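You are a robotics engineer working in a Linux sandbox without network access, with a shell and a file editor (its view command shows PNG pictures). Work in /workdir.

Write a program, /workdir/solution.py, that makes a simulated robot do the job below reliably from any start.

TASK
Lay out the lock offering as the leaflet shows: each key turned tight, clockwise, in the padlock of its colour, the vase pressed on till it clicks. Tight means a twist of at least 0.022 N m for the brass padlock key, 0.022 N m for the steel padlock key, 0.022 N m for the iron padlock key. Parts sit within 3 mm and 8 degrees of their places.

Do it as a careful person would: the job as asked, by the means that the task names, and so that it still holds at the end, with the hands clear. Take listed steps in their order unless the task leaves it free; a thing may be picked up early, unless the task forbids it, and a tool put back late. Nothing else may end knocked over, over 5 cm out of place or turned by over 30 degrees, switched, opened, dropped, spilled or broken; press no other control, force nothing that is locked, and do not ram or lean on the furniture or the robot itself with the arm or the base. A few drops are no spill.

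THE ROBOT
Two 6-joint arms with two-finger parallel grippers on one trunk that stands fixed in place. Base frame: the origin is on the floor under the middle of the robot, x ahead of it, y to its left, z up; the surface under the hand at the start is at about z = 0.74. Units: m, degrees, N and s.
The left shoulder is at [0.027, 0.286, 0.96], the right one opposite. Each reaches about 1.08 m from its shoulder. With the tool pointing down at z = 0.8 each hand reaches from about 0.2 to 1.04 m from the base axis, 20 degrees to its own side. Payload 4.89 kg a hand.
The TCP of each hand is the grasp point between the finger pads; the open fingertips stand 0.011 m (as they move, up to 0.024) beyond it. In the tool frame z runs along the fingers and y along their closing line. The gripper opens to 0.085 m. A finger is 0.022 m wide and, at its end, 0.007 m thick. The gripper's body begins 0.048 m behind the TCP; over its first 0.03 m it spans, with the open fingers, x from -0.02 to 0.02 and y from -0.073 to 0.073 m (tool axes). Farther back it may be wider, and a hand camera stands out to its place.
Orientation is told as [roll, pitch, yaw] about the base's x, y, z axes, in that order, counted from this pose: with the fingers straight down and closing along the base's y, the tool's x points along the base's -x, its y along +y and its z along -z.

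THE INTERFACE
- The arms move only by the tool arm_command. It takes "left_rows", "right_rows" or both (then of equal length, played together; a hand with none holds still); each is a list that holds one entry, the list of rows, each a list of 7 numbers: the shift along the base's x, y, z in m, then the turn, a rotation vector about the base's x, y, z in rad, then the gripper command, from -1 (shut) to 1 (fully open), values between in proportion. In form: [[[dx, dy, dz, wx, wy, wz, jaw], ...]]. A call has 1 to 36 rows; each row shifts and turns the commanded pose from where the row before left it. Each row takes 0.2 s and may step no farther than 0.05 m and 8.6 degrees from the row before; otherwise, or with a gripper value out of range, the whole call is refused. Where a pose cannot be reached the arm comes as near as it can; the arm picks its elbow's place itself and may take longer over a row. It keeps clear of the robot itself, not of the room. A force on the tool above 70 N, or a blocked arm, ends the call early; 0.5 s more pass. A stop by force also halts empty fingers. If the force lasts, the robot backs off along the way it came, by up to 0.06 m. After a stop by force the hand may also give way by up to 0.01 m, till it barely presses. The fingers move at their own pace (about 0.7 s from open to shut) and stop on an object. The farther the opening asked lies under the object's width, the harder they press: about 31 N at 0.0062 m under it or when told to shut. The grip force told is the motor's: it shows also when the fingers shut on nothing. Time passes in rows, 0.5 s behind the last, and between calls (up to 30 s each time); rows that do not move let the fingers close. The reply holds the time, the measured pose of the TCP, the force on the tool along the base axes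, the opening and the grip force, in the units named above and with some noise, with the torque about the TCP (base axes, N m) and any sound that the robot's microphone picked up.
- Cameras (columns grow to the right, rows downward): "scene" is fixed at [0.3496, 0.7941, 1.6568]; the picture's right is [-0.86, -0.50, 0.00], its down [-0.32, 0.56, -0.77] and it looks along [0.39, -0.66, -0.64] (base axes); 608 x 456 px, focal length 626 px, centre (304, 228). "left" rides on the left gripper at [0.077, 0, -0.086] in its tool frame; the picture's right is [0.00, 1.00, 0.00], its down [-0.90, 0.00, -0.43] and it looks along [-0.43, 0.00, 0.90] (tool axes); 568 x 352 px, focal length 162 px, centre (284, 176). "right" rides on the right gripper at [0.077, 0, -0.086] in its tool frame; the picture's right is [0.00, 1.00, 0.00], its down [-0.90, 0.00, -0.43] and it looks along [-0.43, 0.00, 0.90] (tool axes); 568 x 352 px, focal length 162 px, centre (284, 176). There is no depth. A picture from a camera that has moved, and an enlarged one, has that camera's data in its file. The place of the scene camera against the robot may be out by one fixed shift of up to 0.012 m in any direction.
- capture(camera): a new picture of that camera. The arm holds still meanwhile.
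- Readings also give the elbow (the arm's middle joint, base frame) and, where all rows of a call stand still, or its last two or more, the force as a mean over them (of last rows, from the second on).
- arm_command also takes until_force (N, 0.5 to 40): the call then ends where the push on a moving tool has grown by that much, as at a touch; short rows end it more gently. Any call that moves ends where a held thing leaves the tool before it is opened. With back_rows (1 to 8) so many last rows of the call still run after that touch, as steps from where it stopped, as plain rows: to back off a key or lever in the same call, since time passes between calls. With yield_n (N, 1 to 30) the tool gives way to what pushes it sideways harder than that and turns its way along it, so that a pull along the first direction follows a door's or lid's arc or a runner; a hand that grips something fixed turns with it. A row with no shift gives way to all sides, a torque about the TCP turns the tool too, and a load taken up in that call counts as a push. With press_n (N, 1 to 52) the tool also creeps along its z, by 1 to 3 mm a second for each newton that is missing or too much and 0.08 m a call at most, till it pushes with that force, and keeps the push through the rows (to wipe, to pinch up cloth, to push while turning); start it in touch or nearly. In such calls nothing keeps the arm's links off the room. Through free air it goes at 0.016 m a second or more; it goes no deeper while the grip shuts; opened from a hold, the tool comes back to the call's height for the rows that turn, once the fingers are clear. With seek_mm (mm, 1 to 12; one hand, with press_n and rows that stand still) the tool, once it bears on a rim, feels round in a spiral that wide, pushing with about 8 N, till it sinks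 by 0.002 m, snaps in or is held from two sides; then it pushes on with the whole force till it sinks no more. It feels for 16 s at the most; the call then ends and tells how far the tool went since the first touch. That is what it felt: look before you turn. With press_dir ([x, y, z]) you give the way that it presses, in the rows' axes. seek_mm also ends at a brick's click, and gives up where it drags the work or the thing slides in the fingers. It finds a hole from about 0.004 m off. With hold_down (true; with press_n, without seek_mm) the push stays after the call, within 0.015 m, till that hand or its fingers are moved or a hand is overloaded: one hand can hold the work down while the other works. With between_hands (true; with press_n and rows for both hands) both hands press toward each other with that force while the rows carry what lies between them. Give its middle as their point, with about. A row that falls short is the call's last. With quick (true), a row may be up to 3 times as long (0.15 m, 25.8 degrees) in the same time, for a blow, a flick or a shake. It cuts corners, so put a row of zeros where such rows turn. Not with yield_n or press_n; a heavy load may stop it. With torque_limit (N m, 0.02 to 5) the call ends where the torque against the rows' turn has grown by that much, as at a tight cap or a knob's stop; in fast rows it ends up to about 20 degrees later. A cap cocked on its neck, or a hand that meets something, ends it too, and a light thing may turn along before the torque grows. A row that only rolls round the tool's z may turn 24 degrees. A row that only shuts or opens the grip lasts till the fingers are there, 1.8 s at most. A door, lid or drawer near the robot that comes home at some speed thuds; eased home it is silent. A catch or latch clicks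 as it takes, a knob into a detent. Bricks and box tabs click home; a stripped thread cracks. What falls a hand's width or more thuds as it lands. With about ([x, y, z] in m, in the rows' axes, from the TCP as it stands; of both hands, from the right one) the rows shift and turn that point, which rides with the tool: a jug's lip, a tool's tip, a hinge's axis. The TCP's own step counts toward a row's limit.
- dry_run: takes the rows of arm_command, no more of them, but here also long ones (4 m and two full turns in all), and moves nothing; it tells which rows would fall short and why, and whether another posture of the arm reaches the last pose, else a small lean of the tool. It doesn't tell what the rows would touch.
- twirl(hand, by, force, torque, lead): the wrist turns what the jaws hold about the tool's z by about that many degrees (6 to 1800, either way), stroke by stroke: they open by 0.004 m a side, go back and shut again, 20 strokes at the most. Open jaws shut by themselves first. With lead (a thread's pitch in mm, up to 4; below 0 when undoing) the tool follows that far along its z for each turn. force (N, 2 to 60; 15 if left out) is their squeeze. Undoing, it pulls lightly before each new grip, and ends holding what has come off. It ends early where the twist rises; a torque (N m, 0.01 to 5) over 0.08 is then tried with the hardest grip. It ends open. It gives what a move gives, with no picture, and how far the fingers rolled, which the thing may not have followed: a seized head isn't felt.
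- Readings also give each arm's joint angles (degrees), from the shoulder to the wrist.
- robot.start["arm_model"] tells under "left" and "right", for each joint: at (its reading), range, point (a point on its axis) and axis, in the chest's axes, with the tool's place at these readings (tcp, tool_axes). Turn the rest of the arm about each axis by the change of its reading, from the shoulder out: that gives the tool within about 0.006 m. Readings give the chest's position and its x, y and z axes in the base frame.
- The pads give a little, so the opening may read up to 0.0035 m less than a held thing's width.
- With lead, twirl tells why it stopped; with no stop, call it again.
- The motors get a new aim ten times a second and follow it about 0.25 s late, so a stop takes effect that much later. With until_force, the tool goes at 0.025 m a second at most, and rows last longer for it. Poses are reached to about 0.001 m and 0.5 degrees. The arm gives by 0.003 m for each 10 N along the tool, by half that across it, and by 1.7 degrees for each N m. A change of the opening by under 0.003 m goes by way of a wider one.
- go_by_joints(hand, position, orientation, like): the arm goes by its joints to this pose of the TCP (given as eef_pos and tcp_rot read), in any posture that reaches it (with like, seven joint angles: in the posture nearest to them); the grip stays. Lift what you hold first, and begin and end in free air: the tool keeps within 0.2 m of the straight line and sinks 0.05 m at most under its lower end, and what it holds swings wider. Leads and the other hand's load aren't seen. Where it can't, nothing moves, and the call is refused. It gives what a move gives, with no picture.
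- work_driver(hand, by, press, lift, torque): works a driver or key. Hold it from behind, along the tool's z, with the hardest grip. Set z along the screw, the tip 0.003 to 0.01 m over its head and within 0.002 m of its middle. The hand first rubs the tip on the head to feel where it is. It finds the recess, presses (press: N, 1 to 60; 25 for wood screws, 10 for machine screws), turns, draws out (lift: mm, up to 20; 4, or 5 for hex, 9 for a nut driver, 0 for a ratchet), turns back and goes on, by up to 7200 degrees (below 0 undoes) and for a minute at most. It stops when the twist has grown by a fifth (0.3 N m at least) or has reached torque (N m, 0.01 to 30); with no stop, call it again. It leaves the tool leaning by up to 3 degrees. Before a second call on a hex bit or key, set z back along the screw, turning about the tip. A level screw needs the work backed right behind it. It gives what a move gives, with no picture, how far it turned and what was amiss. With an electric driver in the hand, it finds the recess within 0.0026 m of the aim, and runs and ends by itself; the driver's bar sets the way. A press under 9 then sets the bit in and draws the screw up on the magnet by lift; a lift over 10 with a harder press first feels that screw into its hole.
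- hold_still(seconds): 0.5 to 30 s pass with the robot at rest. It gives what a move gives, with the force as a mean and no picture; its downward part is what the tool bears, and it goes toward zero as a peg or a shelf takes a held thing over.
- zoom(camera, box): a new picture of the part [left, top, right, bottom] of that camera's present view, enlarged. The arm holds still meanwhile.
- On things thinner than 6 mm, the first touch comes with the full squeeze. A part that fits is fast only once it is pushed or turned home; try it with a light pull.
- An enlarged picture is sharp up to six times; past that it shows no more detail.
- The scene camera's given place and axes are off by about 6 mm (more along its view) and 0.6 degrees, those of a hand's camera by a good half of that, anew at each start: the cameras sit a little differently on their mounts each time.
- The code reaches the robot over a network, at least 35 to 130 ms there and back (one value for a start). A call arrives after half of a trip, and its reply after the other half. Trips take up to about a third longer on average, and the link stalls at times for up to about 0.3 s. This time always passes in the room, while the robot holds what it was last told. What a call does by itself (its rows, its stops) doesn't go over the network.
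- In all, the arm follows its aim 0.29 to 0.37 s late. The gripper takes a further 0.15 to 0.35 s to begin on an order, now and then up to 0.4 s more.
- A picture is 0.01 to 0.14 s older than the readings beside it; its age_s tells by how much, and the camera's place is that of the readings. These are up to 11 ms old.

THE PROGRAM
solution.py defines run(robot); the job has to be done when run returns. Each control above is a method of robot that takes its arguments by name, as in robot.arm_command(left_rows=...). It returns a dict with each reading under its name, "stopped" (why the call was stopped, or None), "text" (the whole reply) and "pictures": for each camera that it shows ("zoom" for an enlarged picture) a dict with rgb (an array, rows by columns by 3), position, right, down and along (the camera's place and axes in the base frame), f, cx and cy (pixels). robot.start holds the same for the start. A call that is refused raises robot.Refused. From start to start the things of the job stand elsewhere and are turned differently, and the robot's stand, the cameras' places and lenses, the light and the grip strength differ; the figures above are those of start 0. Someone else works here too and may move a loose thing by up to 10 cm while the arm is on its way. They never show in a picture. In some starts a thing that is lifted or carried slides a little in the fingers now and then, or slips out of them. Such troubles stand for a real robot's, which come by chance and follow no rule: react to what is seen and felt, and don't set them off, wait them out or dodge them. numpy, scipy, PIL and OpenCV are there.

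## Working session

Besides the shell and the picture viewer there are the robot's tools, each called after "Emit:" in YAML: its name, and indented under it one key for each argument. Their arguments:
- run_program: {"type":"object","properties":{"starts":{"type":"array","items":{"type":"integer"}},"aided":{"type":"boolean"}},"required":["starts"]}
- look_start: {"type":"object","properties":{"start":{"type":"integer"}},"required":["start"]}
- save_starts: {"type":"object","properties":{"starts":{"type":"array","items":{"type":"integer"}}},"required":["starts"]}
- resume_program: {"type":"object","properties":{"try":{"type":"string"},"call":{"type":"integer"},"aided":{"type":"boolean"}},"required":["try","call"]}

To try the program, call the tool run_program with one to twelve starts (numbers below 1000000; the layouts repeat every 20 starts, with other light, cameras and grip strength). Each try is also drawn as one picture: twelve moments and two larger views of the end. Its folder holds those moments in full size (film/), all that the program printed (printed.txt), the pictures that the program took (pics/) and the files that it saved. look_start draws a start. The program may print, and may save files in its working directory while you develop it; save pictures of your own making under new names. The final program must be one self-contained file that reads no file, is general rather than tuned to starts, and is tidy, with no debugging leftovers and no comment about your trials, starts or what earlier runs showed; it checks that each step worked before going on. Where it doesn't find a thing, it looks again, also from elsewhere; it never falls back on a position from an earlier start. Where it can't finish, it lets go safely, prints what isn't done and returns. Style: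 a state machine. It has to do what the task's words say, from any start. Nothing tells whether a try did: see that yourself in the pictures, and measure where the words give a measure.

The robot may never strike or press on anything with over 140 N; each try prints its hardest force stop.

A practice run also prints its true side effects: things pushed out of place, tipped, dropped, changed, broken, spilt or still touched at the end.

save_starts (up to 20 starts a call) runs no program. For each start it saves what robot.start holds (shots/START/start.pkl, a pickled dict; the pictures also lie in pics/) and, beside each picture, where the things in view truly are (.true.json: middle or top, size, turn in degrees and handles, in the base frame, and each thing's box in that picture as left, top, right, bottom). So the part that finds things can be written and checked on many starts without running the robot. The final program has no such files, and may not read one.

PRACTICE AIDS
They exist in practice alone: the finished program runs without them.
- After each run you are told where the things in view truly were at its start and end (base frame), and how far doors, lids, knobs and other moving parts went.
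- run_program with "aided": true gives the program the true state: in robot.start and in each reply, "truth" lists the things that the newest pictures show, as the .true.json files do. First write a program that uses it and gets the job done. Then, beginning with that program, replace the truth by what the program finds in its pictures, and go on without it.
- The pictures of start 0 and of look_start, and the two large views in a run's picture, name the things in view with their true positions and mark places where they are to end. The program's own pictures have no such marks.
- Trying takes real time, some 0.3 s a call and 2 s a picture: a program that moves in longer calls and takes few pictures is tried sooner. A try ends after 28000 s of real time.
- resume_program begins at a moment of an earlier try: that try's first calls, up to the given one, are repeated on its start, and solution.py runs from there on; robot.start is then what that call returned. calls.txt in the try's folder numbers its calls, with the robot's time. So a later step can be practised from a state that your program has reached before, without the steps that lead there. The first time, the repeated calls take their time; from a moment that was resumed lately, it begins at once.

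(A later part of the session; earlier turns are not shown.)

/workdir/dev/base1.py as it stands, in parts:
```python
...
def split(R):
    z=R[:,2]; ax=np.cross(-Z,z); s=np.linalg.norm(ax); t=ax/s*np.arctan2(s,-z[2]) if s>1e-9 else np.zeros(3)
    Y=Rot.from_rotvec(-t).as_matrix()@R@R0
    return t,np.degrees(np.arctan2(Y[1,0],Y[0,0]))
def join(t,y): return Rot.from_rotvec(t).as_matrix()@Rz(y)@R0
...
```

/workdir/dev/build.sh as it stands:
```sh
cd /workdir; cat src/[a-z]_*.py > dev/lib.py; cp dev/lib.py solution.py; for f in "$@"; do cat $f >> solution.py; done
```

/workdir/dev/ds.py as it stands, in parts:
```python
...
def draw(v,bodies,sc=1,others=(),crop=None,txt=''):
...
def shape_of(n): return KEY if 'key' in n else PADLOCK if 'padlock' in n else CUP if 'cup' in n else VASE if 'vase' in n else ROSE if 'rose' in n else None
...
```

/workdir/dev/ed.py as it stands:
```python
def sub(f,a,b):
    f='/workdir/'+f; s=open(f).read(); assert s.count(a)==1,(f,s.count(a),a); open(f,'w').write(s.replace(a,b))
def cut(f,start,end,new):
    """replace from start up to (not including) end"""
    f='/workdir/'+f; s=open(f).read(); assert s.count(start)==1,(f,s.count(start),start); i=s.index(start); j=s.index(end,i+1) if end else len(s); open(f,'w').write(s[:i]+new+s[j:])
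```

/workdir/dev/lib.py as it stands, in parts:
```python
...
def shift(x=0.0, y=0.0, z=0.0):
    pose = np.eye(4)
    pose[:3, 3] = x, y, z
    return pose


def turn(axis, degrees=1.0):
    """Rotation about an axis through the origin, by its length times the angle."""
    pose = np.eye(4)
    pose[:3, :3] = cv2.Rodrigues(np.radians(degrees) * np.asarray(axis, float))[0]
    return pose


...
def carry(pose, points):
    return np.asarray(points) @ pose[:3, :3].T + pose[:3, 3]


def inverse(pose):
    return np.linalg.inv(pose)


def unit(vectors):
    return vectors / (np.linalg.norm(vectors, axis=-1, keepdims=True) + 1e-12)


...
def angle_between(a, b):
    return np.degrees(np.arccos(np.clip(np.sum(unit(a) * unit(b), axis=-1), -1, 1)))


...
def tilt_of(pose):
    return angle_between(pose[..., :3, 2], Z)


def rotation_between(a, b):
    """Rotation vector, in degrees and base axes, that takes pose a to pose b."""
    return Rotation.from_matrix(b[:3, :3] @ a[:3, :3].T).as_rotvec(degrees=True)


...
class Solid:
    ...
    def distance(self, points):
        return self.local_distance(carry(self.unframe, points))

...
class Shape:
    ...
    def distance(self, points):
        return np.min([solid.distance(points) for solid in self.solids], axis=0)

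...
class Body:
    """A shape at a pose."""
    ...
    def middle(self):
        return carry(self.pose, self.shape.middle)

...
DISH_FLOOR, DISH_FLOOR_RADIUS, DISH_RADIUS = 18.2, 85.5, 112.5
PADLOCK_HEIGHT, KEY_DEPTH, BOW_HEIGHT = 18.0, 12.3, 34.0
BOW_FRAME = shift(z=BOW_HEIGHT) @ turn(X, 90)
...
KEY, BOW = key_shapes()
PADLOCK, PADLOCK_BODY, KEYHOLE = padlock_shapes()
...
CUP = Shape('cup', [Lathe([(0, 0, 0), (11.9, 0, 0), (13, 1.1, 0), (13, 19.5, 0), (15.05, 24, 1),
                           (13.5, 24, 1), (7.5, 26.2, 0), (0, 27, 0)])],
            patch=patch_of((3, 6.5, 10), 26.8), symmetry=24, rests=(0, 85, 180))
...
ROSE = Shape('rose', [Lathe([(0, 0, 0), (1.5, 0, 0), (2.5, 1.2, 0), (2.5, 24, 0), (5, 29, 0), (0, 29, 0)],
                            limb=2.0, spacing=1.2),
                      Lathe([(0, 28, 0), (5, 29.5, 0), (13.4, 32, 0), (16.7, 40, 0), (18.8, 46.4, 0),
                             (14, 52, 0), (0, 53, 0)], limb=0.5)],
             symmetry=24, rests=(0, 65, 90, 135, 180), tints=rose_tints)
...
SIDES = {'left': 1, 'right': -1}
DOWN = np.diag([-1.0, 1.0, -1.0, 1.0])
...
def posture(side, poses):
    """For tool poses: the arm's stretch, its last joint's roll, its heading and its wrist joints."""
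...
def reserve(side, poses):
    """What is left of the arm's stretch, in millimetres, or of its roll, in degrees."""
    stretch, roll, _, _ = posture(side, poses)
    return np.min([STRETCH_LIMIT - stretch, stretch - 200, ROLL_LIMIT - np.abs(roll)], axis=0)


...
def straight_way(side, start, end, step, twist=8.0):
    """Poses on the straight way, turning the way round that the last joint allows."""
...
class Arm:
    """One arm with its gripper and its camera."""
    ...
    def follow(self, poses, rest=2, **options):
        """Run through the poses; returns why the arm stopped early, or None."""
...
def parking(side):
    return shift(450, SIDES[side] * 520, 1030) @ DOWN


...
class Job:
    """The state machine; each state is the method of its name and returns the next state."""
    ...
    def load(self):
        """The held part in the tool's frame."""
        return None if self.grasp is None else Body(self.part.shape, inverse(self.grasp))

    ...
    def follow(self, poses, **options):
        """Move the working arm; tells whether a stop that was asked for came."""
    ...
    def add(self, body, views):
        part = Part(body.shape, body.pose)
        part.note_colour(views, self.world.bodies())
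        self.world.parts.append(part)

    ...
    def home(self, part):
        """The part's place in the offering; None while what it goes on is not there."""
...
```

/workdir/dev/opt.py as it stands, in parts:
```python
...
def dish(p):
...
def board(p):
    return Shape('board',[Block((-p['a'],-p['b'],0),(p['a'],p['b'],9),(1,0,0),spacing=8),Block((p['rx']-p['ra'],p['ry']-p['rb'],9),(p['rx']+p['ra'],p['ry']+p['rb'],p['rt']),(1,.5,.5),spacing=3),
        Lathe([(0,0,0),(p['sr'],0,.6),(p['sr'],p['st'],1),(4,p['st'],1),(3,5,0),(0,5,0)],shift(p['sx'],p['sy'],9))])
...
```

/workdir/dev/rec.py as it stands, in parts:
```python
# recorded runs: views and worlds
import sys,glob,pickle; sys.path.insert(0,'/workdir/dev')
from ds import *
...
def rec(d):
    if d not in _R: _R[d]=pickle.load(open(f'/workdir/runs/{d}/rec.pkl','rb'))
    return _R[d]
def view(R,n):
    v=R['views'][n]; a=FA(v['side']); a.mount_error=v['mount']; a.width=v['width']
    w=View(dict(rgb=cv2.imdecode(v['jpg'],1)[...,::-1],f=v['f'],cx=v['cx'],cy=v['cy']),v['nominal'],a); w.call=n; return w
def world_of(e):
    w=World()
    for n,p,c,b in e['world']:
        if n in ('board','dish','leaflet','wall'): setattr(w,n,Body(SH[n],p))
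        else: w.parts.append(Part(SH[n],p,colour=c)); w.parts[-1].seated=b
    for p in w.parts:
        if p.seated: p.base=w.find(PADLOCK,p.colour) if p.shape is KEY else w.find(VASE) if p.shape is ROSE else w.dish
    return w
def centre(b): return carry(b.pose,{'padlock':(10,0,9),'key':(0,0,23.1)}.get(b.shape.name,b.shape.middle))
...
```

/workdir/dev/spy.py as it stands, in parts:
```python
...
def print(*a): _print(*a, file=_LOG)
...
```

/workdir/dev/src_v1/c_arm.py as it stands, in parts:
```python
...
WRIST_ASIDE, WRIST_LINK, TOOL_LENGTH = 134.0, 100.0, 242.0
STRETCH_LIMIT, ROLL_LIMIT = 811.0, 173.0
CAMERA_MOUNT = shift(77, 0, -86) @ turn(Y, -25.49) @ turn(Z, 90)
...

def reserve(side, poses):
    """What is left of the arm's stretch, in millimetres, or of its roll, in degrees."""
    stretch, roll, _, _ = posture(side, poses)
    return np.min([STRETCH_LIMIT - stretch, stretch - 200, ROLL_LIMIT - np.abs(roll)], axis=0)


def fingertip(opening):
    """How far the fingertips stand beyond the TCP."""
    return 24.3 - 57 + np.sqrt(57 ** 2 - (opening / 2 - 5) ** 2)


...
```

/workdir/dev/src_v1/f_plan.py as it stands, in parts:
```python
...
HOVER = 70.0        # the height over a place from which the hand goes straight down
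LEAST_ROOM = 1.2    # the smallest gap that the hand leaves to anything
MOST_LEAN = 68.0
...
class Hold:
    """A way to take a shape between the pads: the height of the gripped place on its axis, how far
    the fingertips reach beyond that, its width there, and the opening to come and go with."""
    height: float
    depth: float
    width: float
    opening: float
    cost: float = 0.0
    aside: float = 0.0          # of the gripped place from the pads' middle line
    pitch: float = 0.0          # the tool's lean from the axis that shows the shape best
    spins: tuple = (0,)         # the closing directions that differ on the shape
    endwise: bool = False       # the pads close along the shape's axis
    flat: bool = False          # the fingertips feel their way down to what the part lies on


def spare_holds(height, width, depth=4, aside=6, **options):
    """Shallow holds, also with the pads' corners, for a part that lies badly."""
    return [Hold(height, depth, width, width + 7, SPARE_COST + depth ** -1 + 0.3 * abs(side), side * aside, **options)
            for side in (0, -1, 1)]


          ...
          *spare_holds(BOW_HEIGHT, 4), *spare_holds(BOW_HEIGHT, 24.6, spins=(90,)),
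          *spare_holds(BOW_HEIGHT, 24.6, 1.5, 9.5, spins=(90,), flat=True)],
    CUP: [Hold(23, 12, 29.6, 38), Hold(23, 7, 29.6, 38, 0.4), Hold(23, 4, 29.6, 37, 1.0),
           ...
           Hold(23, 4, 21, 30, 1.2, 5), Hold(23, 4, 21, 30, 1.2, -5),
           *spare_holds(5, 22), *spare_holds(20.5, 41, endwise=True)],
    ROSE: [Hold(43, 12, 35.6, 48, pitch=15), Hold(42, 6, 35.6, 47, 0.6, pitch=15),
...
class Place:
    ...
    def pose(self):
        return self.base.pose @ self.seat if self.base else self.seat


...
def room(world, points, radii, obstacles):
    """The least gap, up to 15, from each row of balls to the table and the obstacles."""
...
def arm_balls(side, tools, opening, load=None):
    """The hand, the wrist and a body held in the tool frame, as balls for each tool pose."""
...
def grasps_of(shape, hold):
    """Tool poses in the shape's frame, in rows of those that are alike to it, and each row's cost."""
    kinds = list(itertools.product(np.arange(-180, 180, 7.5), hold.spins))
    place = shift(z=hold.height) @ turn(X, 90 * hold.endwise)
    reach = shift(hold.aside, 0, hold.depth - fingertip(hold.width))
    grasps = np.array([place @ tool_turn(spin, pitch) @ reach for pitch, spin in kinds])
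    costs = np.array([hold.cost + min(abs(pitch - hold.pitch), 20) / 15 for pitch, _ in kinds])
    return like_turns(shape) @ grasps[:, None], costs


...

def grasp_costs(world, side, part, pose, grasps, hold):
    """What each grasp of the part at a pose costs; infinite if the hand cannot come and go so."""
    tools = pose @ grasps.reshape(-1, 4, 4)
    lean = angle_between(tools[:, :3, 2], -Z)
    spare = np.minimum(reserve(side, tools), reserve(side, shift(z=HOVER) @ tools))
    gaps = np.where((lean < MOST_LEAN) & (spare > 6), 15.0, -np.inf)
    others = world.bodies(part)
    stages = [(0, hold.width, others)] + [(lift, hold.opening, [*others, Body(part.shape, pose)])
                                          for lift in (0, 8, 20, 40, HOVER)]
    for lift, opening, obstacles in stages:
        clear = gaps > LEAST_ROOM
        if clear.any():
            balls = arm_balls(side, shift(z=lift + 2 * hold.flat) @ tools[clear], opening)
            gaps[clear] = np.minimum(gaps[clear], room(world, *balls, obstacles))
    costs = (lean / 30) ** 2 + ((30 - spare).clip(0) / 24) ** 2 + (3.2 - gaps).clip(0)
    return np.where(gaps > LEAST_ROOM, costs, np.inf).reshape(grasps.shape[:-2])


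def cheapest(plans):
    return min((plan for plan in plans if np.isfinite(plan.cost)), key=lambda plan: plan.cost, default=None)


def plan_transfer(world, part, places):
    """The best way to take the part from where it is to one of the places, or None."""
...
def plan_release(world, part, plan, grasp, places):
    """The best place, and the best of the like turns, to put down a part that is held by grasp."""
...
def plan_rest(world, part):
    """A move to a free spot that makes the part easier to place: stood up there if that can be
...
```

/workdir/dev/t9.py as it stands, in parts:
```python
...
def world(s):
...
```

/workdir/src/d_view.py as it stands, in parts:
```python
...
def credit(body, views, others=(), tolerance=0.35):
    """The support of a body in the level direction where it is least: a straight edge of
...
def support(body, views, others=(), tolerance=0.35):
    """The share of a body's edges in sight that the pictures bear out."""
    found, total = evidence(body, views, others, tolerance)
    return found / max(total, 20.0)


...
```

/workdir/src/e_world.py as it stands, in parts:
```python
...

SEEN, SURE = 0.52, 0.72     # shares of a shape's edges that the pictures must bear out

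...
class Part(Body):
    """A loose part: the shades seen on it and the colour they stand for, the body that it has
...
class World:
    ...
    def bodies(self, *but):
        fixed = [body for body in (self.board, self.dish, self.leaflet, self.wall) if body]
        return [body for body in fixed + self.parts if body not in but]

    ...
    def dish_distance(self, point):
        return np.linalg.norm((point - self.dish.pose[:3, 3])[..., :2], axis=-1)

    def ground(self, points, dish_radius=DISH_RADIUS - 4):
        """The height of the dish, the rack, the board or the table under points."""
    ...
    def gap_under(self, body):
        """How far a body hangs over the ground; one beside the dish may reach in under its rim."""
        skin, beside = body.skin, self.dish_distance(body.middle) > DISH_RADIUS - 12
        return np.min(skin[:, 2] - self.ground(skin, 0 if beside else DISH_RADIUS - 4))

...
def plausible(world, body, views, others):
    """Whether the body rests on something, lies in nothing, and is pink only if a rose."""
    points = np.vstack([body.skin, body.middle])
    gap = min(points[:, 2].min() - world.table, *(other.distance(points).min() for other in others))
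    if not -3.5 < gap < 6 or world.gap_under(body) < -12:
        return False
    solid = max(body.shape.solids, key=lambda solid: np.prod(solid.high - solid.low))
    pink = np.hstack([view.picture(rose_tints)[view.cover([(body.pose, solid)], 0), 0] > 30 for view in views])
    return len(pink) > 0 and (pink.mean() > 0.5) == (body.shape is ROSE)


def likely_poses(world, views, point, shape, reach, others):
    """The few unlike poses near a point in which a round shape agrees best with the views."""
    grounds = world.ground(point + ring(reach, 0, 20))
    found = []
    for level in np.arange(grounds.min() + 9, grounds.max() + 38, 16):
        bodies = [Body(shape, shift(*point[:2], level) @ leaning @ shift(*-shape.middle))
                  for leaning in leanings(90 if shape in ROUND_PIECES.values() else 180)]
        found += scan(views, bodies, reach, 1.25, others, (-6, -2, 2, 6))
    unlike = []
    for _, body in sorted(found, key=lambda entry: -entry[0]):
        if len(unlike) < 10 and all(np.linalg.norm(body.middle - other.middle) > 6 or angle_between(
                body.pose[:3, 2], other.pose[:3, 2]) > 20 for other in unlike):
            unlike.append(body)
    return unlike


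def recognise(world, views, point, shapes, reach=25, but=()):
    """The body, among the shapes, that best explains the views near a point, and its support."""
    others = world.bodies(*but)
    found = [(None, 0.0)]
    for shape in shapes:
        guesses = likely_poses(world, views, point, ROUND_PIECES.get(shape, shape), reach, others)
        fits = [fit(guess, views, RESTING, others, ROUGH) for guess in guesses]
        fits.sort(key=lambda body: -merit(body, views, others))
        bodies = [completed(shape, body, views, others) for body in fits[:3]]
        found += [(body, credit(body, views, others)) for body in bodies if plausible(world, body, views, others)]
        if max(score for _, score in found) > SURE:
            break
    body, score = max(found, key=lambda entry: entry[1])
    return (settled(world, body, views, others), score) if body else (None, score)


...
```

```bash
cd /workdir && cat > dev/reach.py <<'E'


def run(robot):
    import pickle
    rng = np.random.default_rng(1); out = []
    arms = {s: Arm(robot, s) for s in SIDES}
    for s, a in arms.items(): a.follow(straight_way(s, a.pose, parking(s), 40))
    a = arms['right']
    while len(out) < 500:
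        p = shift(rng.uniform(300, 700), rng.uniform(-150, 450), rng.uniform(770, 980)) @ turn(Z, rng.uniform(0, 360)) @ turn(X, rng.uniform(0, 80)) @ turn(Z, rng.uniform(0, 360)) @ DOWN
        if len(out) % 4 == 0: p[:2, 3] = rng.uniform(330, 950), rng.uniform(-600, 200)
        way = straight_way('right', a.pose, p, 42)
        if len(way) > 36 or reserve('right', np.array(way)).min() < 3: continue
        rows = [[*(b - c)[:3, 3] / 1000, *np.radians(rotation_between(c, b)), 1] for c, b in zip([a.pose, *way], way)]
        try: r = robot.dry_run(right_rows=[np.array(rows, float).tolist()]); t = r['text']
        except robot.Refused as e: t = 'REFUSED ' + str(e)
        if len(out) < 2: print(r.keys(), t)
        out.append((np.array(way), t))
    pickle.dump(out, open('reach.pkl', 'wb'))
E
sh dev/build.sh dev/reach.py
```

```text
(no output)
```

Emit:
run_program:
  starts: [2]
  aided: true

```text
start 2: the program ran to its end; ended at 32 s after 502 calls; force stops 0; side effects: none; picture: runs/024_start2/film.png
truly, at the start (base frame, m): copper lock dish middle [0.64, 0.026, 0.769], turned -91.0 degrees; brass padlock middle [0.58, 0.201, 0.758], turned -6.0 degrees; steel padlock middle [0.724, 0.293, 0.759], turned -139.0 degrees; iron padlock middle [0.441, 0.136, 0.749], turned -56.0 degrees; kumkum cup middle [0.606, -0.146, 0.763], turned -18.0 degrees; turmeric cup middle [0.376, -0.16, 0.754], turned -155.0 degrees; rice cup middle [0.524, -0.316, 0.754], turned -95.0 degrees; pink rose middle [0.458, 0.061, 0.766], turned 17.0 degrees; brass padlock key middle [0.728, -0.171, 0.775], turned -91.0 degrees; steel padlock key middle [0.727, -0.216, 0.775], turned -91.0 degrees; iron padlock key middle [0.729, -0.126, 0.775],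 turned -91.0 degrees; brass bud vase middle [0.406, -0.003, 0.761], turned -90.0 degrees; blue felt board middle [0.64, 0.026, 0.754], turned -91.0 degrees
truly, at the end (base frame, m): copper lock dish middle [0.64, 0.026, 0.769], turned -91.0 degrees; brass padlock middle [0.58, 0.201, 0.758], turned -6.0 degrees; steel padlock middle [0.724, 0.293, 0.759], turned -139.0 degrees; iron padlock middle [0.441, 0.136, 0.749], turned -56.0 degrees; kumkum cup middle [0.606, -0.146, 0.763], turned -18.0 degrees; turmeric cup middle [0.376, -0.16, 0.754], turned -155.0 degrees; rice cup middle [0.524, -0.316, 0.754], turned -95.0 degrees; pink rose middle [0.458, 0.061, 0.766], turned 17.0 degrees; brass padlock key middle [0.728, -0.171, 0.775], turned -91.0 degrees; steel padlock key middle [0.727, -0.216, 0.775], turned -91.0 degrees; iron padlock key middle [0.729, -0.126, 0.775], turned -91.0 degrees; brass bud vase middle [0.406, -0.003, 0.761], turned -90.0 degrees
dict_keys(['stopped', 'text', 'every row is in reach', 'truth', 'pictures']) every row is in reach
dict_keys(['stopped', 'text', 'every row is in reach', 'truth', 'pictures']) every row is in reach
```

```bash
cd /workdir/dev && cat > /tmp/re.py <<'E'
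import sys; sys.path.insert(0,'/workdir/dev')
from lib import *
import pickle,re
O=pickle.load(open('/workdir/runs/024_start2/reach.pkl','rb'))
print(Counter(re.sub(r'[-\d.]+','N',t)[:230] for w,t in O).most_common(8))
n=0
for w,t in O:
    if 'every row' not in t and n<25:
        n+=1; p=w[-1]; s,r,h,j=posture('right',p); print(p[:3,3].round(),'wrist',j[0].round(),j[2].round(),f'lean {180-tilt_of(p):.0f} head {h:.0f} str {s:.0f} roll {r:.0f}',len(w),t[:110])
E
cp /tmp/re.py /tmp/re1.py; rm /tmp/re.py; python3 /tmp/re1.py
```

```text
[('every row is in reach', 484), ('right hand would fall short: row N, N (row N: the arm would meet the other arm; short by N m and N degrees; no clear posture reaches the last pose from here; it does with the tool turned by [N, N, N] degrees about the base axes)', 4), ('right hand would fall short: row N (row N: the arm would meet the other arm; short by N m and N degrees; no clear posture reaches the last pose from here; it does with the tool turned by [N, N, N] degrees about the base axes)', 4), ("right hand would fall short: row N (row N: the arm would meet the robot's body; short by N m and N degrees; no clear posture reaches the last pose from here; it does with the tool turned by [N, N, N] degrees about the base axes)", 2), ('right hand would fall short: row N, N, N, N, N (row N: the arm would meet the other arm; short by N m and N degrees; no clear posture reaches the last pose from here; it does with the tool turned by [N, N, N] degrees about the bas', 1), ("right hand would fall short: row N, N, N, N (row N: the arm would meet the robot's body; short by N m and N degrees; no clear posture reaches the last pose from here; it does with the tool turned by [N, N, N] degrees about the bas", 1), ("right hand would fall short: row N, N,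 N, N, N, N (row N: the arm would meet the robot's body; short by N m and N degrees; no clear posture reaches the last pose from here)", 1), ('right hand would fall short: row N, N, N, N, N (row N: the arm would meet the other arm; short by N m and N degrees; no clear posture reaches the last pose from here)', 1)]
[342. 230. 850.] wrist [153. 260. 998.] [248. 124. 976.] lean 52 head 71 str 575 roll -8 19 right hand would fall short: row 18, 19 (row 18: the arm would meet the other arm; short by 0.037 m and 4.0 de
[406. 279. 972.] wrist [ 204.  262. 1105.] [ 295.  135. 1047.] lean 57 head 67 str 609 roll 124 23 right hand would fall short: row 23 (row 23: the arm would meet the other arm; short by 0.02 m and 4.0 degrees
[316. 158. 890.] wrist [175. 336. 973.] [ 284.  241. 1056.] lean 70 head 71 str 704 roll 81 25 right hand would fall short: row 21, 22, 23, 24, 25 (row 21: the arm would meet the other arm; short by 0.017 
[333. 236. 888.] wrist [100. 252. 949.] [209. 140. 889.] lean 76 head 75 str 584 roll -57 19 right hand would fall short: row 16, 17, 18, 19 (row 16: the arm would meet the robot's body; short by 0.005 m
[347. 267. 831.] wrist [ 181.  224. 1002.] [272.  94. 951.] lean 45 head 68 str 556 roll 61 20 right hand would fall short: row 20 (row 20: the arm would meet the other arm; short by 0.038 m and 6.0 degree
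[305. 239. 826.] wrist [ 93. 346. 870.] [210. 258. 950.] lean 79 head 77 str 695 roll -109 20 right hand would fall short: row 15, 16, 17, 18, 19, 20 (row 15: the arm would meet the robot's body; short by
[373. 367. 961.] wrist [ 151.  400. 1050.] [ 254.  272. 1021.] lean 68 head 74 str 722 roll -68 22 right hand would fall short: row 18, 19, 20, 21, 22 (row 18: the arm would meet the other arm; short by 0.016 
[375. 245. 953.] wrist [ 159.  260. 1062.] [ 256.  132. 1015.] lean 63 head 70 str 588 roll -54 19 right hand would fall short: row 18, 19 (row 18: the arm would meet the other arm; short by 0.015 m and 1.0 de
[347.  63. 777.] wrist [151. 195. 833.] [251.  79. 902.] lean 77 head 69 str 538 roll -32 16 right hand would fall short: row 16 (row 16: the arm would meet the robot's body; short by 0.03 m and 5.0 degr
[364. 175. 827.] wrist [187. 198. 991.] [271.  56. 961.] lean 47 head 66 str 521 roll -66 18 right hand would fall short: row 18 (row 18: the arm would meet the other arm; short by 0.021 m and 1.0 degree
[348. 309. 967.] wrist [ 143.  289. 1094.] [ 245.  168. 1040.] lean 59 head 73 str 622 roll 65 20 right hand would fall short: row 19, 20 (row 19: the arm would meet the other arm; short by 0.041 m and 7.0 de
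[337. 293. 932.] wrist [ 156.  268. 1090.] [ 253.  141. 1044.] lean 49 head 71 str 599 roll -133 20 right hand would fall short: row 19, 20 (row 19: the arm would meet the other arm; short by 0.018 m and 2.0 de
[617. 201. 812.] wrist [473. 378. 894.] [534. 233. 952.] lean 70 head 54 str 807 roll -31 19 right hand would fall short: row 19 (row 19: the arm would meet the robot's body; short by 0.04 m and 4.0 degr
[377. 246. 872.] wrist [161. 146. 919.] [274.  69. 823.] lean 79 head 66 str 551 roll -80 19 right hand would fall short: row 18, 19 (row 18: the arm would meet the robot's body; short by 0.015 m and 2.0
[336. 369. 903.] wrist [ 205.  235. 1057.] [301. 120. 981.] lean 51 head 66 str 592 roll 156 28 right hand would fall short: row 28 (row 28: the arm would meet the other arm; short by 0.017 m and 4.0 degree
[320. 429. 799.] wrist [ 87. 446. 865.] [202. 330. 827.] lean 74 head 79 str 775 roll -9 24 right hand would fall short: row 18, 19, 20, 21, 22, 23, 24 (row 18: the arm would meet the other arm; short b
```

```bash
cd /workdir/dev && cat loads.py | head -20; cd ../runs; python3 - <<'E'
import re,glob
import numpy as np
for f in sorted(glob.glob('0[12][09]_start*/log.txt')+glob.glob('023*/log.txt')):
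    st=''
    for l in open(f):
        if l.startswith('=='): st=' '.join(l.split()[1:3]+l.split()[4:])
        m=re.match(r'   load (\S+) d \[(.*?)\] rot \[(.*?)\] err \[(.*?)\] \[(.*)',l)
        if m:
            d,r,e=(np.array(m[i].split(),float) for i in (2,3,4))
            if (np.linalg.norm(d)>2.5 or np.linalg.norm(r)>5) and 'rose' not in st: print(f[:11],st,m[1],d,r,'err',e,m[5].strip()[-18:])
E
```

```text
import re,sys,glob,numpy as np
for f in sorted(sum([glob.glob(a) for a in sys.argv[1:]],[])):
    cur=''; n=0
    for l in open(f):
        if l.startswith('=='): cur=l.strip()
        m=re.match(r'\s+load ([\d.]+) d \[(.*?)\] rot \[(.*?)\](?: err \[(.*?)\])?',l)
        if m:
            n+=1; d,r,e=(np.array((g or '0').split(),float) for g in m.groups()[1:])
            if np.abs(d).max()>1.5 or np.abs(r).max()>3 or np.abs(e).max()>1.8 or float(m.group(1))<.5: print(f.split('/')[1],cur[3:],l.strip()[:125])
019_start6/ put #214 steel key 0.50 [ 1.4 -2.5 -0.7] [ 3.9  2.6 -0.8] err [ 0.2  0.1 -1. ]  yaw -60.0 tilt 4]
020_start17 bring #201 steel key 0.59 [ 2.4  1.1 -0.6] [-1.3  5.1  0.6] err [ 1.3  0.4 -0.8]  yaw -61.0 tilt 3]
020_start18 bring #176 steel key 0.57 [ 0.5 -2.1 -1.4] [ 3.7  2.  -0.7] err [ 0.7  1.1 -1.2]  yaw -60.0 tilt 5]
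020_start19 bring #305 iron key 0.65 [ 1.  -2.  -0.4] [ 4.2  2.8 -0.9] err [ 1.1 -1.1 -1.5] yaw -119.0 tilt 5]
020_start19 bring #411 turmeric cup 0.88 [-0.4  1.5  9.4] [-2.3 -0.5 -0. ] err [ 0.5 -0.5 -1. ] p yaw 18.0 tilt 3]
020_start2/ bring #413 kumkum cup 0.84 [0.4 0.6 2.4] [-0.2 -0.3 -0. ] err [-0.3 -0.2  0.6]  yaw -20.0 tilt 0]
023_start18 put #2002 vase 0.74 [ 1.4 -0.2 -2.4] [0.3 3.2 0. ] err [ 0.3  0.4 -1.2]  yaw 137.0 tilt 3]
023_start2/ put #1281 iron key 0.60 [ 4.1 -0.1 -9.9] [-0.4 18.3 -0.3] err [ 2.8 -2.3  1.2] yaw -120.0 tilt 4]
023_start2/ put #1281 iron key 0.52 [-7.2 -0.3 13.4] [ -0.4 -25.4  -1.2] err [-1.6  0.4  1. ] aw -121.0 tilt 25]
023_start2/ bring #1322 iron key 0.47 [-8.8  0.5  2.3] [ -2.  -11.1   2.1] err [1.3 0.1 1. ] yaw -124.0 tilt 7]
023_start2/ bring #1325 iron key 0.53 [ 1.7 -3.  -0.8] [ 5.7  1.4 -1. ] err [-0.1  0.6  0.9]  yaw -92.0 tilt 8]
023_start5/ bring #1110 kumkum cup 0.87 [-0.1 -0.7  9.1] [ 1.4 -0.   0. ] err [ 0.1 -0.2 -0.3] yaw -170.0 tilt 2]
023_start5/ put #2165 brass key 0.58 [-1.7 -0.   2.4] [-0.1 -6.5 -0. ] err [-0.2 -0.4  0.5]  yaw -89.0 tilt 7]
```

```bash
cd /workdir/dev && python3 - <<'E'
from ed import *
# (a) heading limit
sub('src/c_arm.py',"STRETCH_LIMIT, ROLL_LIMIT = 811.0, 173.0","STRETCH_LIMIT, ROLL_LIMIT, CROSSING_LIMIT = 811.0, 173.0, 59.0")
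cut('src/c_arm.py','def reserve(','def fingertip(','''def reserve(side, poses):
    """What is left of the arm's stretch, its roll, or its swing across the trunk."""
    stretch, roll, heading, _ = posture(side, poses)
    return np.min([STRETCH_LIMIT - stretch, stretch - 200, ROLL_LIMIT - np.abs(roll),
                   2.5 * (CROSSING_LIMIT + SIDES[side] * heading)], axis=0)


''')
# (c) keys in holes
sub('src/e_world.py',"""    points = np.vstack([body.skin, body.middle])
    gap = min(points[:, 2].min() - world.table, *(other.distance(points).min() for other in others))
    if not -3.5 < gap < 6 or world.gap_under(body) < -12:
        return False
""","""    def gap(points):
        return min(points[:, 2].min() - world.table, *(other.distance(points).min() for other in others))

    bulk = Body(BOW, body.pose @ BOW_FRAME) if body.shape is KEY and tilt_of(body.pose) < 20 else body
    if gap(body.skin) > 6 or gap(np.vstack([bulk.skin, bulk.middle])) < -3.5 or world.gap_under(bulk) < -12:
        return False
""")
sub('src/e_world.py',"grounds.max() + 38, 16","grounds.max() + 46, 16")
sub('src/e_world.py',"SEEN, SURE = 0.52, 0.72     # shares of a shape's edges that the pictures must bear out","GLIMPSED, SEEN, SURE = 0.13, 0.29, 0.46     # degrees of credit that a body earns from pictures")
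sub('src/e_world.py','best explains the views near a point, and its support."""','best explains the views near a point, and its credit."""')
# (i) way out, more key holds
sub('src/f_plan.py',"    endwise: bool = False       # the pads close along the shape's axis\n","    slant: float = 0.0          # of the closing line from square to the shape's axis\n")
sub('src/f_plan.py',"place = shift(z=hold.height) @ turn(X, 90 * hold.endwise)","place = shift(z=hold.height) @ turn(Y, hold.slant)")
sub('src/f_plan.py',"*spare_holds(20.5, 41, endwise=True)]","*spare_holds(20.5, 41, spins=(90,), slant=90)]")
sub('src/f_plan.py',"""          *spare_holds(BOW_HEIGHT, 24.6, 1.5, 9.5, spins=(90,), flat=True)],""","""          *spare_holds(BOW_HEIGHT, 24.6, 1.5, 9.5, spins=(90,), flat=True),
          *spare_holds(BOW_HEIGHT, 24.6, 1.4, 9.5, spins=(90,), slant=30, flat=True),
          *spare_holds(23.1, 46.2, 1.3, 8, spins=(90,), slant=90, flat=True),
          *spare_holds(11, 5.4, 1.2, 0, spins=(90,), flat=True)[:1],
          *spare_holds(3.5, 14.4, 1.1, 9, spins=(90,), flat=True)],""")
cut('src/f_plan.py','def grasp_costs(','def cheapest(','''def way_out(world, body):
    """The shift that takes a body beside the dish from under the rim; none if it is free."""
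    beside = body.middle[2] < world.ground(body.middle, DISH_RADIUS + 60) - 3
    depth = DISH_RADIUS + 12 - world.dish_distance(body.skin).min()
    if not beside or depth < 0:
        return np.zeros(3)
    return (depth + 4) * unit((body.middle - world.dish.middle) * (1, 1, 0)) + 3 * Z


def grasp_costs(world, side, part, pose, grasps, hold):
    """What each grasp of the part at a pose costs; infinite if the hand cannot come and go so."""
    body, others = Body(part.shape, pose), world.bodies(part)
    tools, out = pose @ grasps.reshape(-1, 4, 4), way_out(world, body)
    lean = angle_between(tools[:, :3, 2], -Z)
    spare = np.minimum(reserve(side, tools), reserve(side, shift(*out + HOVER * Z) @ tools))
    gaps = np.where((lean < MOST_LEAN) & (spare > 6), 15.0, -np.inf)
    offsets = [share * out for share in (0, 0.5) if out.any()] + [out + lift * Z for lift in (0, 8, 20, 40, HOVER)]
    stages = [(np.zeros(3), hold.width, others)] + [(offset, hold.opening, [*others, body]) for offset in offsets]
    for offset, opening, obstacles in stages:
        clear = gaps > LEAST_ROOM
        if clear.any():
            balls = arm_balls(side, shift(*offset + 2 * hold.flat * Z) @ tools[clear], opening)
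            gaps[clear] = np.minimum(gaps[clear], room(world, *balls, obstacles))
    costs = (lean / 30) ** 2 + ((30 - spare).clip(0) / 24) ** 2 + (3.2 - gaps).clip(0)
    return np.where(gaps > LEAST_ROOM, costs, np.inf).reshape(grasps.shape[:-2])


''')
E
cat > r5.py <<'E'
# offline planner on the fallen poses that r3.py recognised
from rec import *
import time
from multiprocessing import Pool
def job(a):
    (d,i,n,k),o=a; e=rec(d)['events'][i]; w=world_of(e); sh=shape_of(n); J=Job.__new__(Job); J.world=w
    w.parts=[p for p in w.parts if not (p.shape is sh and min(np.linalg.norm(centre(p)-1e3*np.array(u['centre'])) for m,u in e['truth'].items() if shape_of(m) is sh)>6)]
    for q in w.parts: q.fast=True
    p=Part(sh,o[2],colour=n.split()[0] if sh in (KEY,CUP,PADLOCK) else ''); w.parts.append(p); h=J.home(p)
    s=f'{d[9:]}:{i} {n[-12:]} t{tilt_of(p.pose):.0f} R{w.dish_distance(p.middle):.0f} z{p.middle[2]-740:.0f}:'; t0=time.time()
    for it in range(4):
        dd=h and plan_transfer(w,p,[h]); tip=tilt_of(p.pose)>45 and sh is not ROSE
        pl=(plan_rest(w,p) if tip or not dd or dd.hold.cost>4 else None) or dd
        if not pl: s+=' NONE'; break
        r=plan_release(w,p,pl,pl.grasp,[pl.place])
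        s+=f" {pl.side[0]}{pl.cost:.1f}{'' if pl is dd else '*'}({pl.hold.height:g},{pl.hold.depth:g},{pl.hold.aside:g},{pl.hold.width:g},{pl.hold.slant:g}){180-tilt_of(p.pose@pl.grasp):.0f}/{180-tilt_of(pl.place.pose@r.grasp):.0f}>{tilt_of(pl.place.pose):.0f}"
        p.pose=pl.place.pose
        if pl is dd or tilt_of(p.pose)<1: break
    return s+f' {time.time()-t0:.0f}s'
if __name__=='__main__':
    C,O=pickle.load(open('found.pkl','rb')); L=[]; seen=set()
    for c,o in zip(C,O):
        key=(c[0],*np.round(o[2][:2,3]/15)) if o[0] else None
        if o[0] and key not in seen and (len(sys.argv)<2 or sys.argv[1] in c[2]): seen.add(key); L.append((c,o))
    for s in Pool(2).imap(job,L): print(s,flush=True)
E
cd .. && sh dev/build.sh && cd dev; export OMP_NUM_THREADS=1; time python3 r5.py
```

```text
15:20 iron padlock t0 R178 z18: l0.0(13,4.5,0,40,0)0/0>0 0s
15:29 teel padlock t0 R147 z18: l2.3(13,4.5,0,40,0)8/7>0 0s
15:263  padlock key t93 R119 z13: r6.3*(3.5,1.1,0,14.4,0)4/4>94 l11.8*(34,1.5,9.5,24.6,0)49/45>0 5s
15:264 kumkum cup t85 R127 z23: r5.7*(23,7,0,29.6,0)40/45>0 2s
15:299 rice cup t84 R143 z24: l5.6*(8,4,0,27,0)2/3>85 l6.3*(23,7,0,29.6,0)33/53>0 13s
17:181  padlock key t90 R127 z13: NONE 11s
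17:145  padlock key t94 R139 z13: NONE 11s
17:241 rice cup t0 R145 z23: l0.0(23,12,0,29.6,0)0/0>0 0s
17:250  padlock key t56 R91 z42: r8.7*(34,1.5,9.5,24.6,0)48/7>0 1s
17:283 ass bud vase t94 R352 z11: r7.4*(23,4,5,21,0)49/45>0 1s
17:329 pink rose t54 R264 z17: l2.5(42,6,0,35.6,0)39/15>0 1s
18:199  padlock key t77 R16 z36: l12.6*(34,1.4,9.5,24.6,30)62/30>0 0s
18:255  padlock key t113 R186 z20: r14.2*(34,1.5,9.5,24.6,0)60/52>0 1s
18:257  padlock key t96 R109 z13: NONE 10s
18:256 rice cup t0 R127 z22: l1.0(23,12,0,29.6,0)0/0>0 1s
18:303 kumkum cup t179 R119 z22: l10.9*(8,4,0,27,0)53/43>85 l6.3*(23,7,0,29.6,0)33/53>0 15s
18:337 ass bud vase t107 R221 z15: r2.3*(23,4,0,21,0)10/7>91 r7.1*(23,4,-5,21,0)46/45>0 14s
18:380 ass bud vase t94 R267 z11: r7.5*(23,4,-5,21,0)41/53>0 1s
2:18 rass padlock t0 R207 z18: l0.0(13,4.5,0,40,0)0/0>0 0s
2:25 iron padlock t0 R168 z9: l1.6(14.5,4,0,40,0)0/0>0 0s
2:32 teel padlock t178 R144 z19: NONE 15s
2:57  padlock key t114 R192 z20: l6.7*(34,1.5,9.5,24.6,0)9/11>94 l11.8*(34,1.5,9.5,24.6,0)49/45>0 7s
2:180  padlock key t94 R142 z13: r7.3*(3.5,1.1,-9,14.4,0)11/11>94 l11.8*(34,1.5,9.5,24.6,0)49/45>0 7s
2:231  padlock key t97 R236 z5: l6.3*(3.5,1.1,0,14.4,0)1/4>94 l11.8*(34,1.5,9.5,24.6,0)49/45>0 7s
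2:289 iron padlock t0 R183 z34: l0.0(13,4.5,0,40,0)0/0>0 0s
2:470  padlock key t97 R273 z5: r6.3*(3.5,1.1,0,14.4,0)2/4>94 l11.8*(34,1.5,9.5,24.6,0)49/45>0 6s
2:450 iron padlock t0 R177 z34: l0.0(13,4.5,0,40,0)0/0>0 0s
2:482 kumkum cup t0 R157 z22: l0.0(23,12,0,29.6,0)0/0>0 0s
2:491 turmeric cup t85 R148 z14: l10.3*(23,5,-5,29.6,0)23/68>0 1s
2:510 turmeric cup t84 R195 z14: r8.2*(23,5,-5,29.6,0)34/53>0 1s
2:513 ass bud vase t88 R27 z39: NONE 30s
5:20 teel padlock t0 R220 z18: l0.0(13,4.5,0,40,0)0/0>0 0s
5:22 rass padlock t0 R242 z9: r0.0(13,4.5,0,40,0)0/0>0 0s
5:43  padlock key t95 R224 z13: r6.3*(34,1.5,9.5,24.6,0)3/4>94 r11.8*(34,1.5,9.5,24.6,0)49/45>0 5s
5:266  padlock key t112 R208 z20: r6.9*(3.5,1.1,0,14.4,0)7/11>94 r11.8*(34,1.5,9.5,24.6,0)49/45>0 6s
5:165  padlock key t98 R119 z14: NONE 11s
5:474 rice cup t0 R249 z43: r0.0(23,12,0,29.6,0)0/0>0 0s
5:514 pink rose t71 R119 z20: NONE 41s
9:23 teel padlock t0 R201 z18: l0.0(13,4.5,0,40,0)0/0>0 0s
9:309  padlock key t95 R46 z36: l10.7*(23.1,1.3,8,46.2,90)32/4>94 l11.8*(34,1.5,9.5,24.6,0)42/52>0 5s
9:262  padlock key t81 R221 z20: NONE 11s
9:298 ass bud vase t94 R213 z11: r7.8*(23,4,-5,21,0)34/60>0 1s
real	2m10.976s
user	4m0.725s
sys	0m1.648s
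```

```bash
cd /workdir/dev && cat > /tmp/m1.py <<'E'
import sys; sys.path.insert(0,'/workdir/dev')
from rec import *
C,O=pickle.load(open('found.pkl','rb')); ims=[]
for (d,i,n,k),o in zip(C,O):
    if f'{d[9:]}:{i}' in ('17:181','17:145','18:257','5:165','9:262','5:514','2:513','2:32') and o[0]:
        R=rec(d); e=R['events'][i]; w=world_of(e); b=Body(shape_of(n),o[2])
        print(d,i,n,b.middle.round(),carry(inverse(w.board.pose),b.middle).round(),'leaflet',w.leaflet.distance(b.middle[None]).round(),'axis',b.pose[:3,2].round(2),way_out(w,b).round())
        ims+=[draw(view(R,x),[b],1,w.bodies(),crop=340,txt=f'{d[9:]}:{i}') for x in e['views'][:1]]
cv2.imwrite('/workdir/v/m.png',np.vstack([np.hstack(ims[i:i+4]) for i in range(0,8,4)]))
E
python3 /tmp/m1.py
```

```text
023_start17 181 steel padlock key [837. -59. 753.] [  50. -118.   14.] leaflet [115.] axis [-0.62  0.79  0.  ] [  9. -22.   3.]
023_start17 145 brass padlock key [872. -52. 753.] [  85. -111.   13.] leaflet [79.] axis [ 0.94 -0.34 -0.06] [  7. -10.   3.]
023_start18 257 iron padlock key [716. -39. 753.] [  31. -104.   14.] leaflet [135.] axis [-0.97  0.22 -0.11] [ 11. -35.   3.]
023_start2 32 steel padlock [649. 169. 759.] [  6. 144.  19.] leaflet [166.] axis [-0.03  0.   -1.  ] [0. 4. 3.]
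023_start2 513 brass bud vase [614.  17. 779.] [-25.  -9.  40.] leaflet [208.] axis [ 0.99 -0.15  0.03] [0. 0. 0.]
023_start5 165 iron padlock key [ 774. -192.  754.] [  33. -115.   14.] leaflet [126.] axis [-0.95  0.29 -0.14] [  8. -26.   3.]
023_start5 514 pink rose [ 713. -194.  760.] [ -28. -117.   20.] leaflet [187.] axis [ 0.68 -0.65  0.33] [ -5. -21.   3.]
023_start9 262 brass padlock key [ 755. -170.  760.] [ 120. -186.   20.] leaflet [89.] axis [0.15 0.98 0.16] [0. 0. 0.]
```

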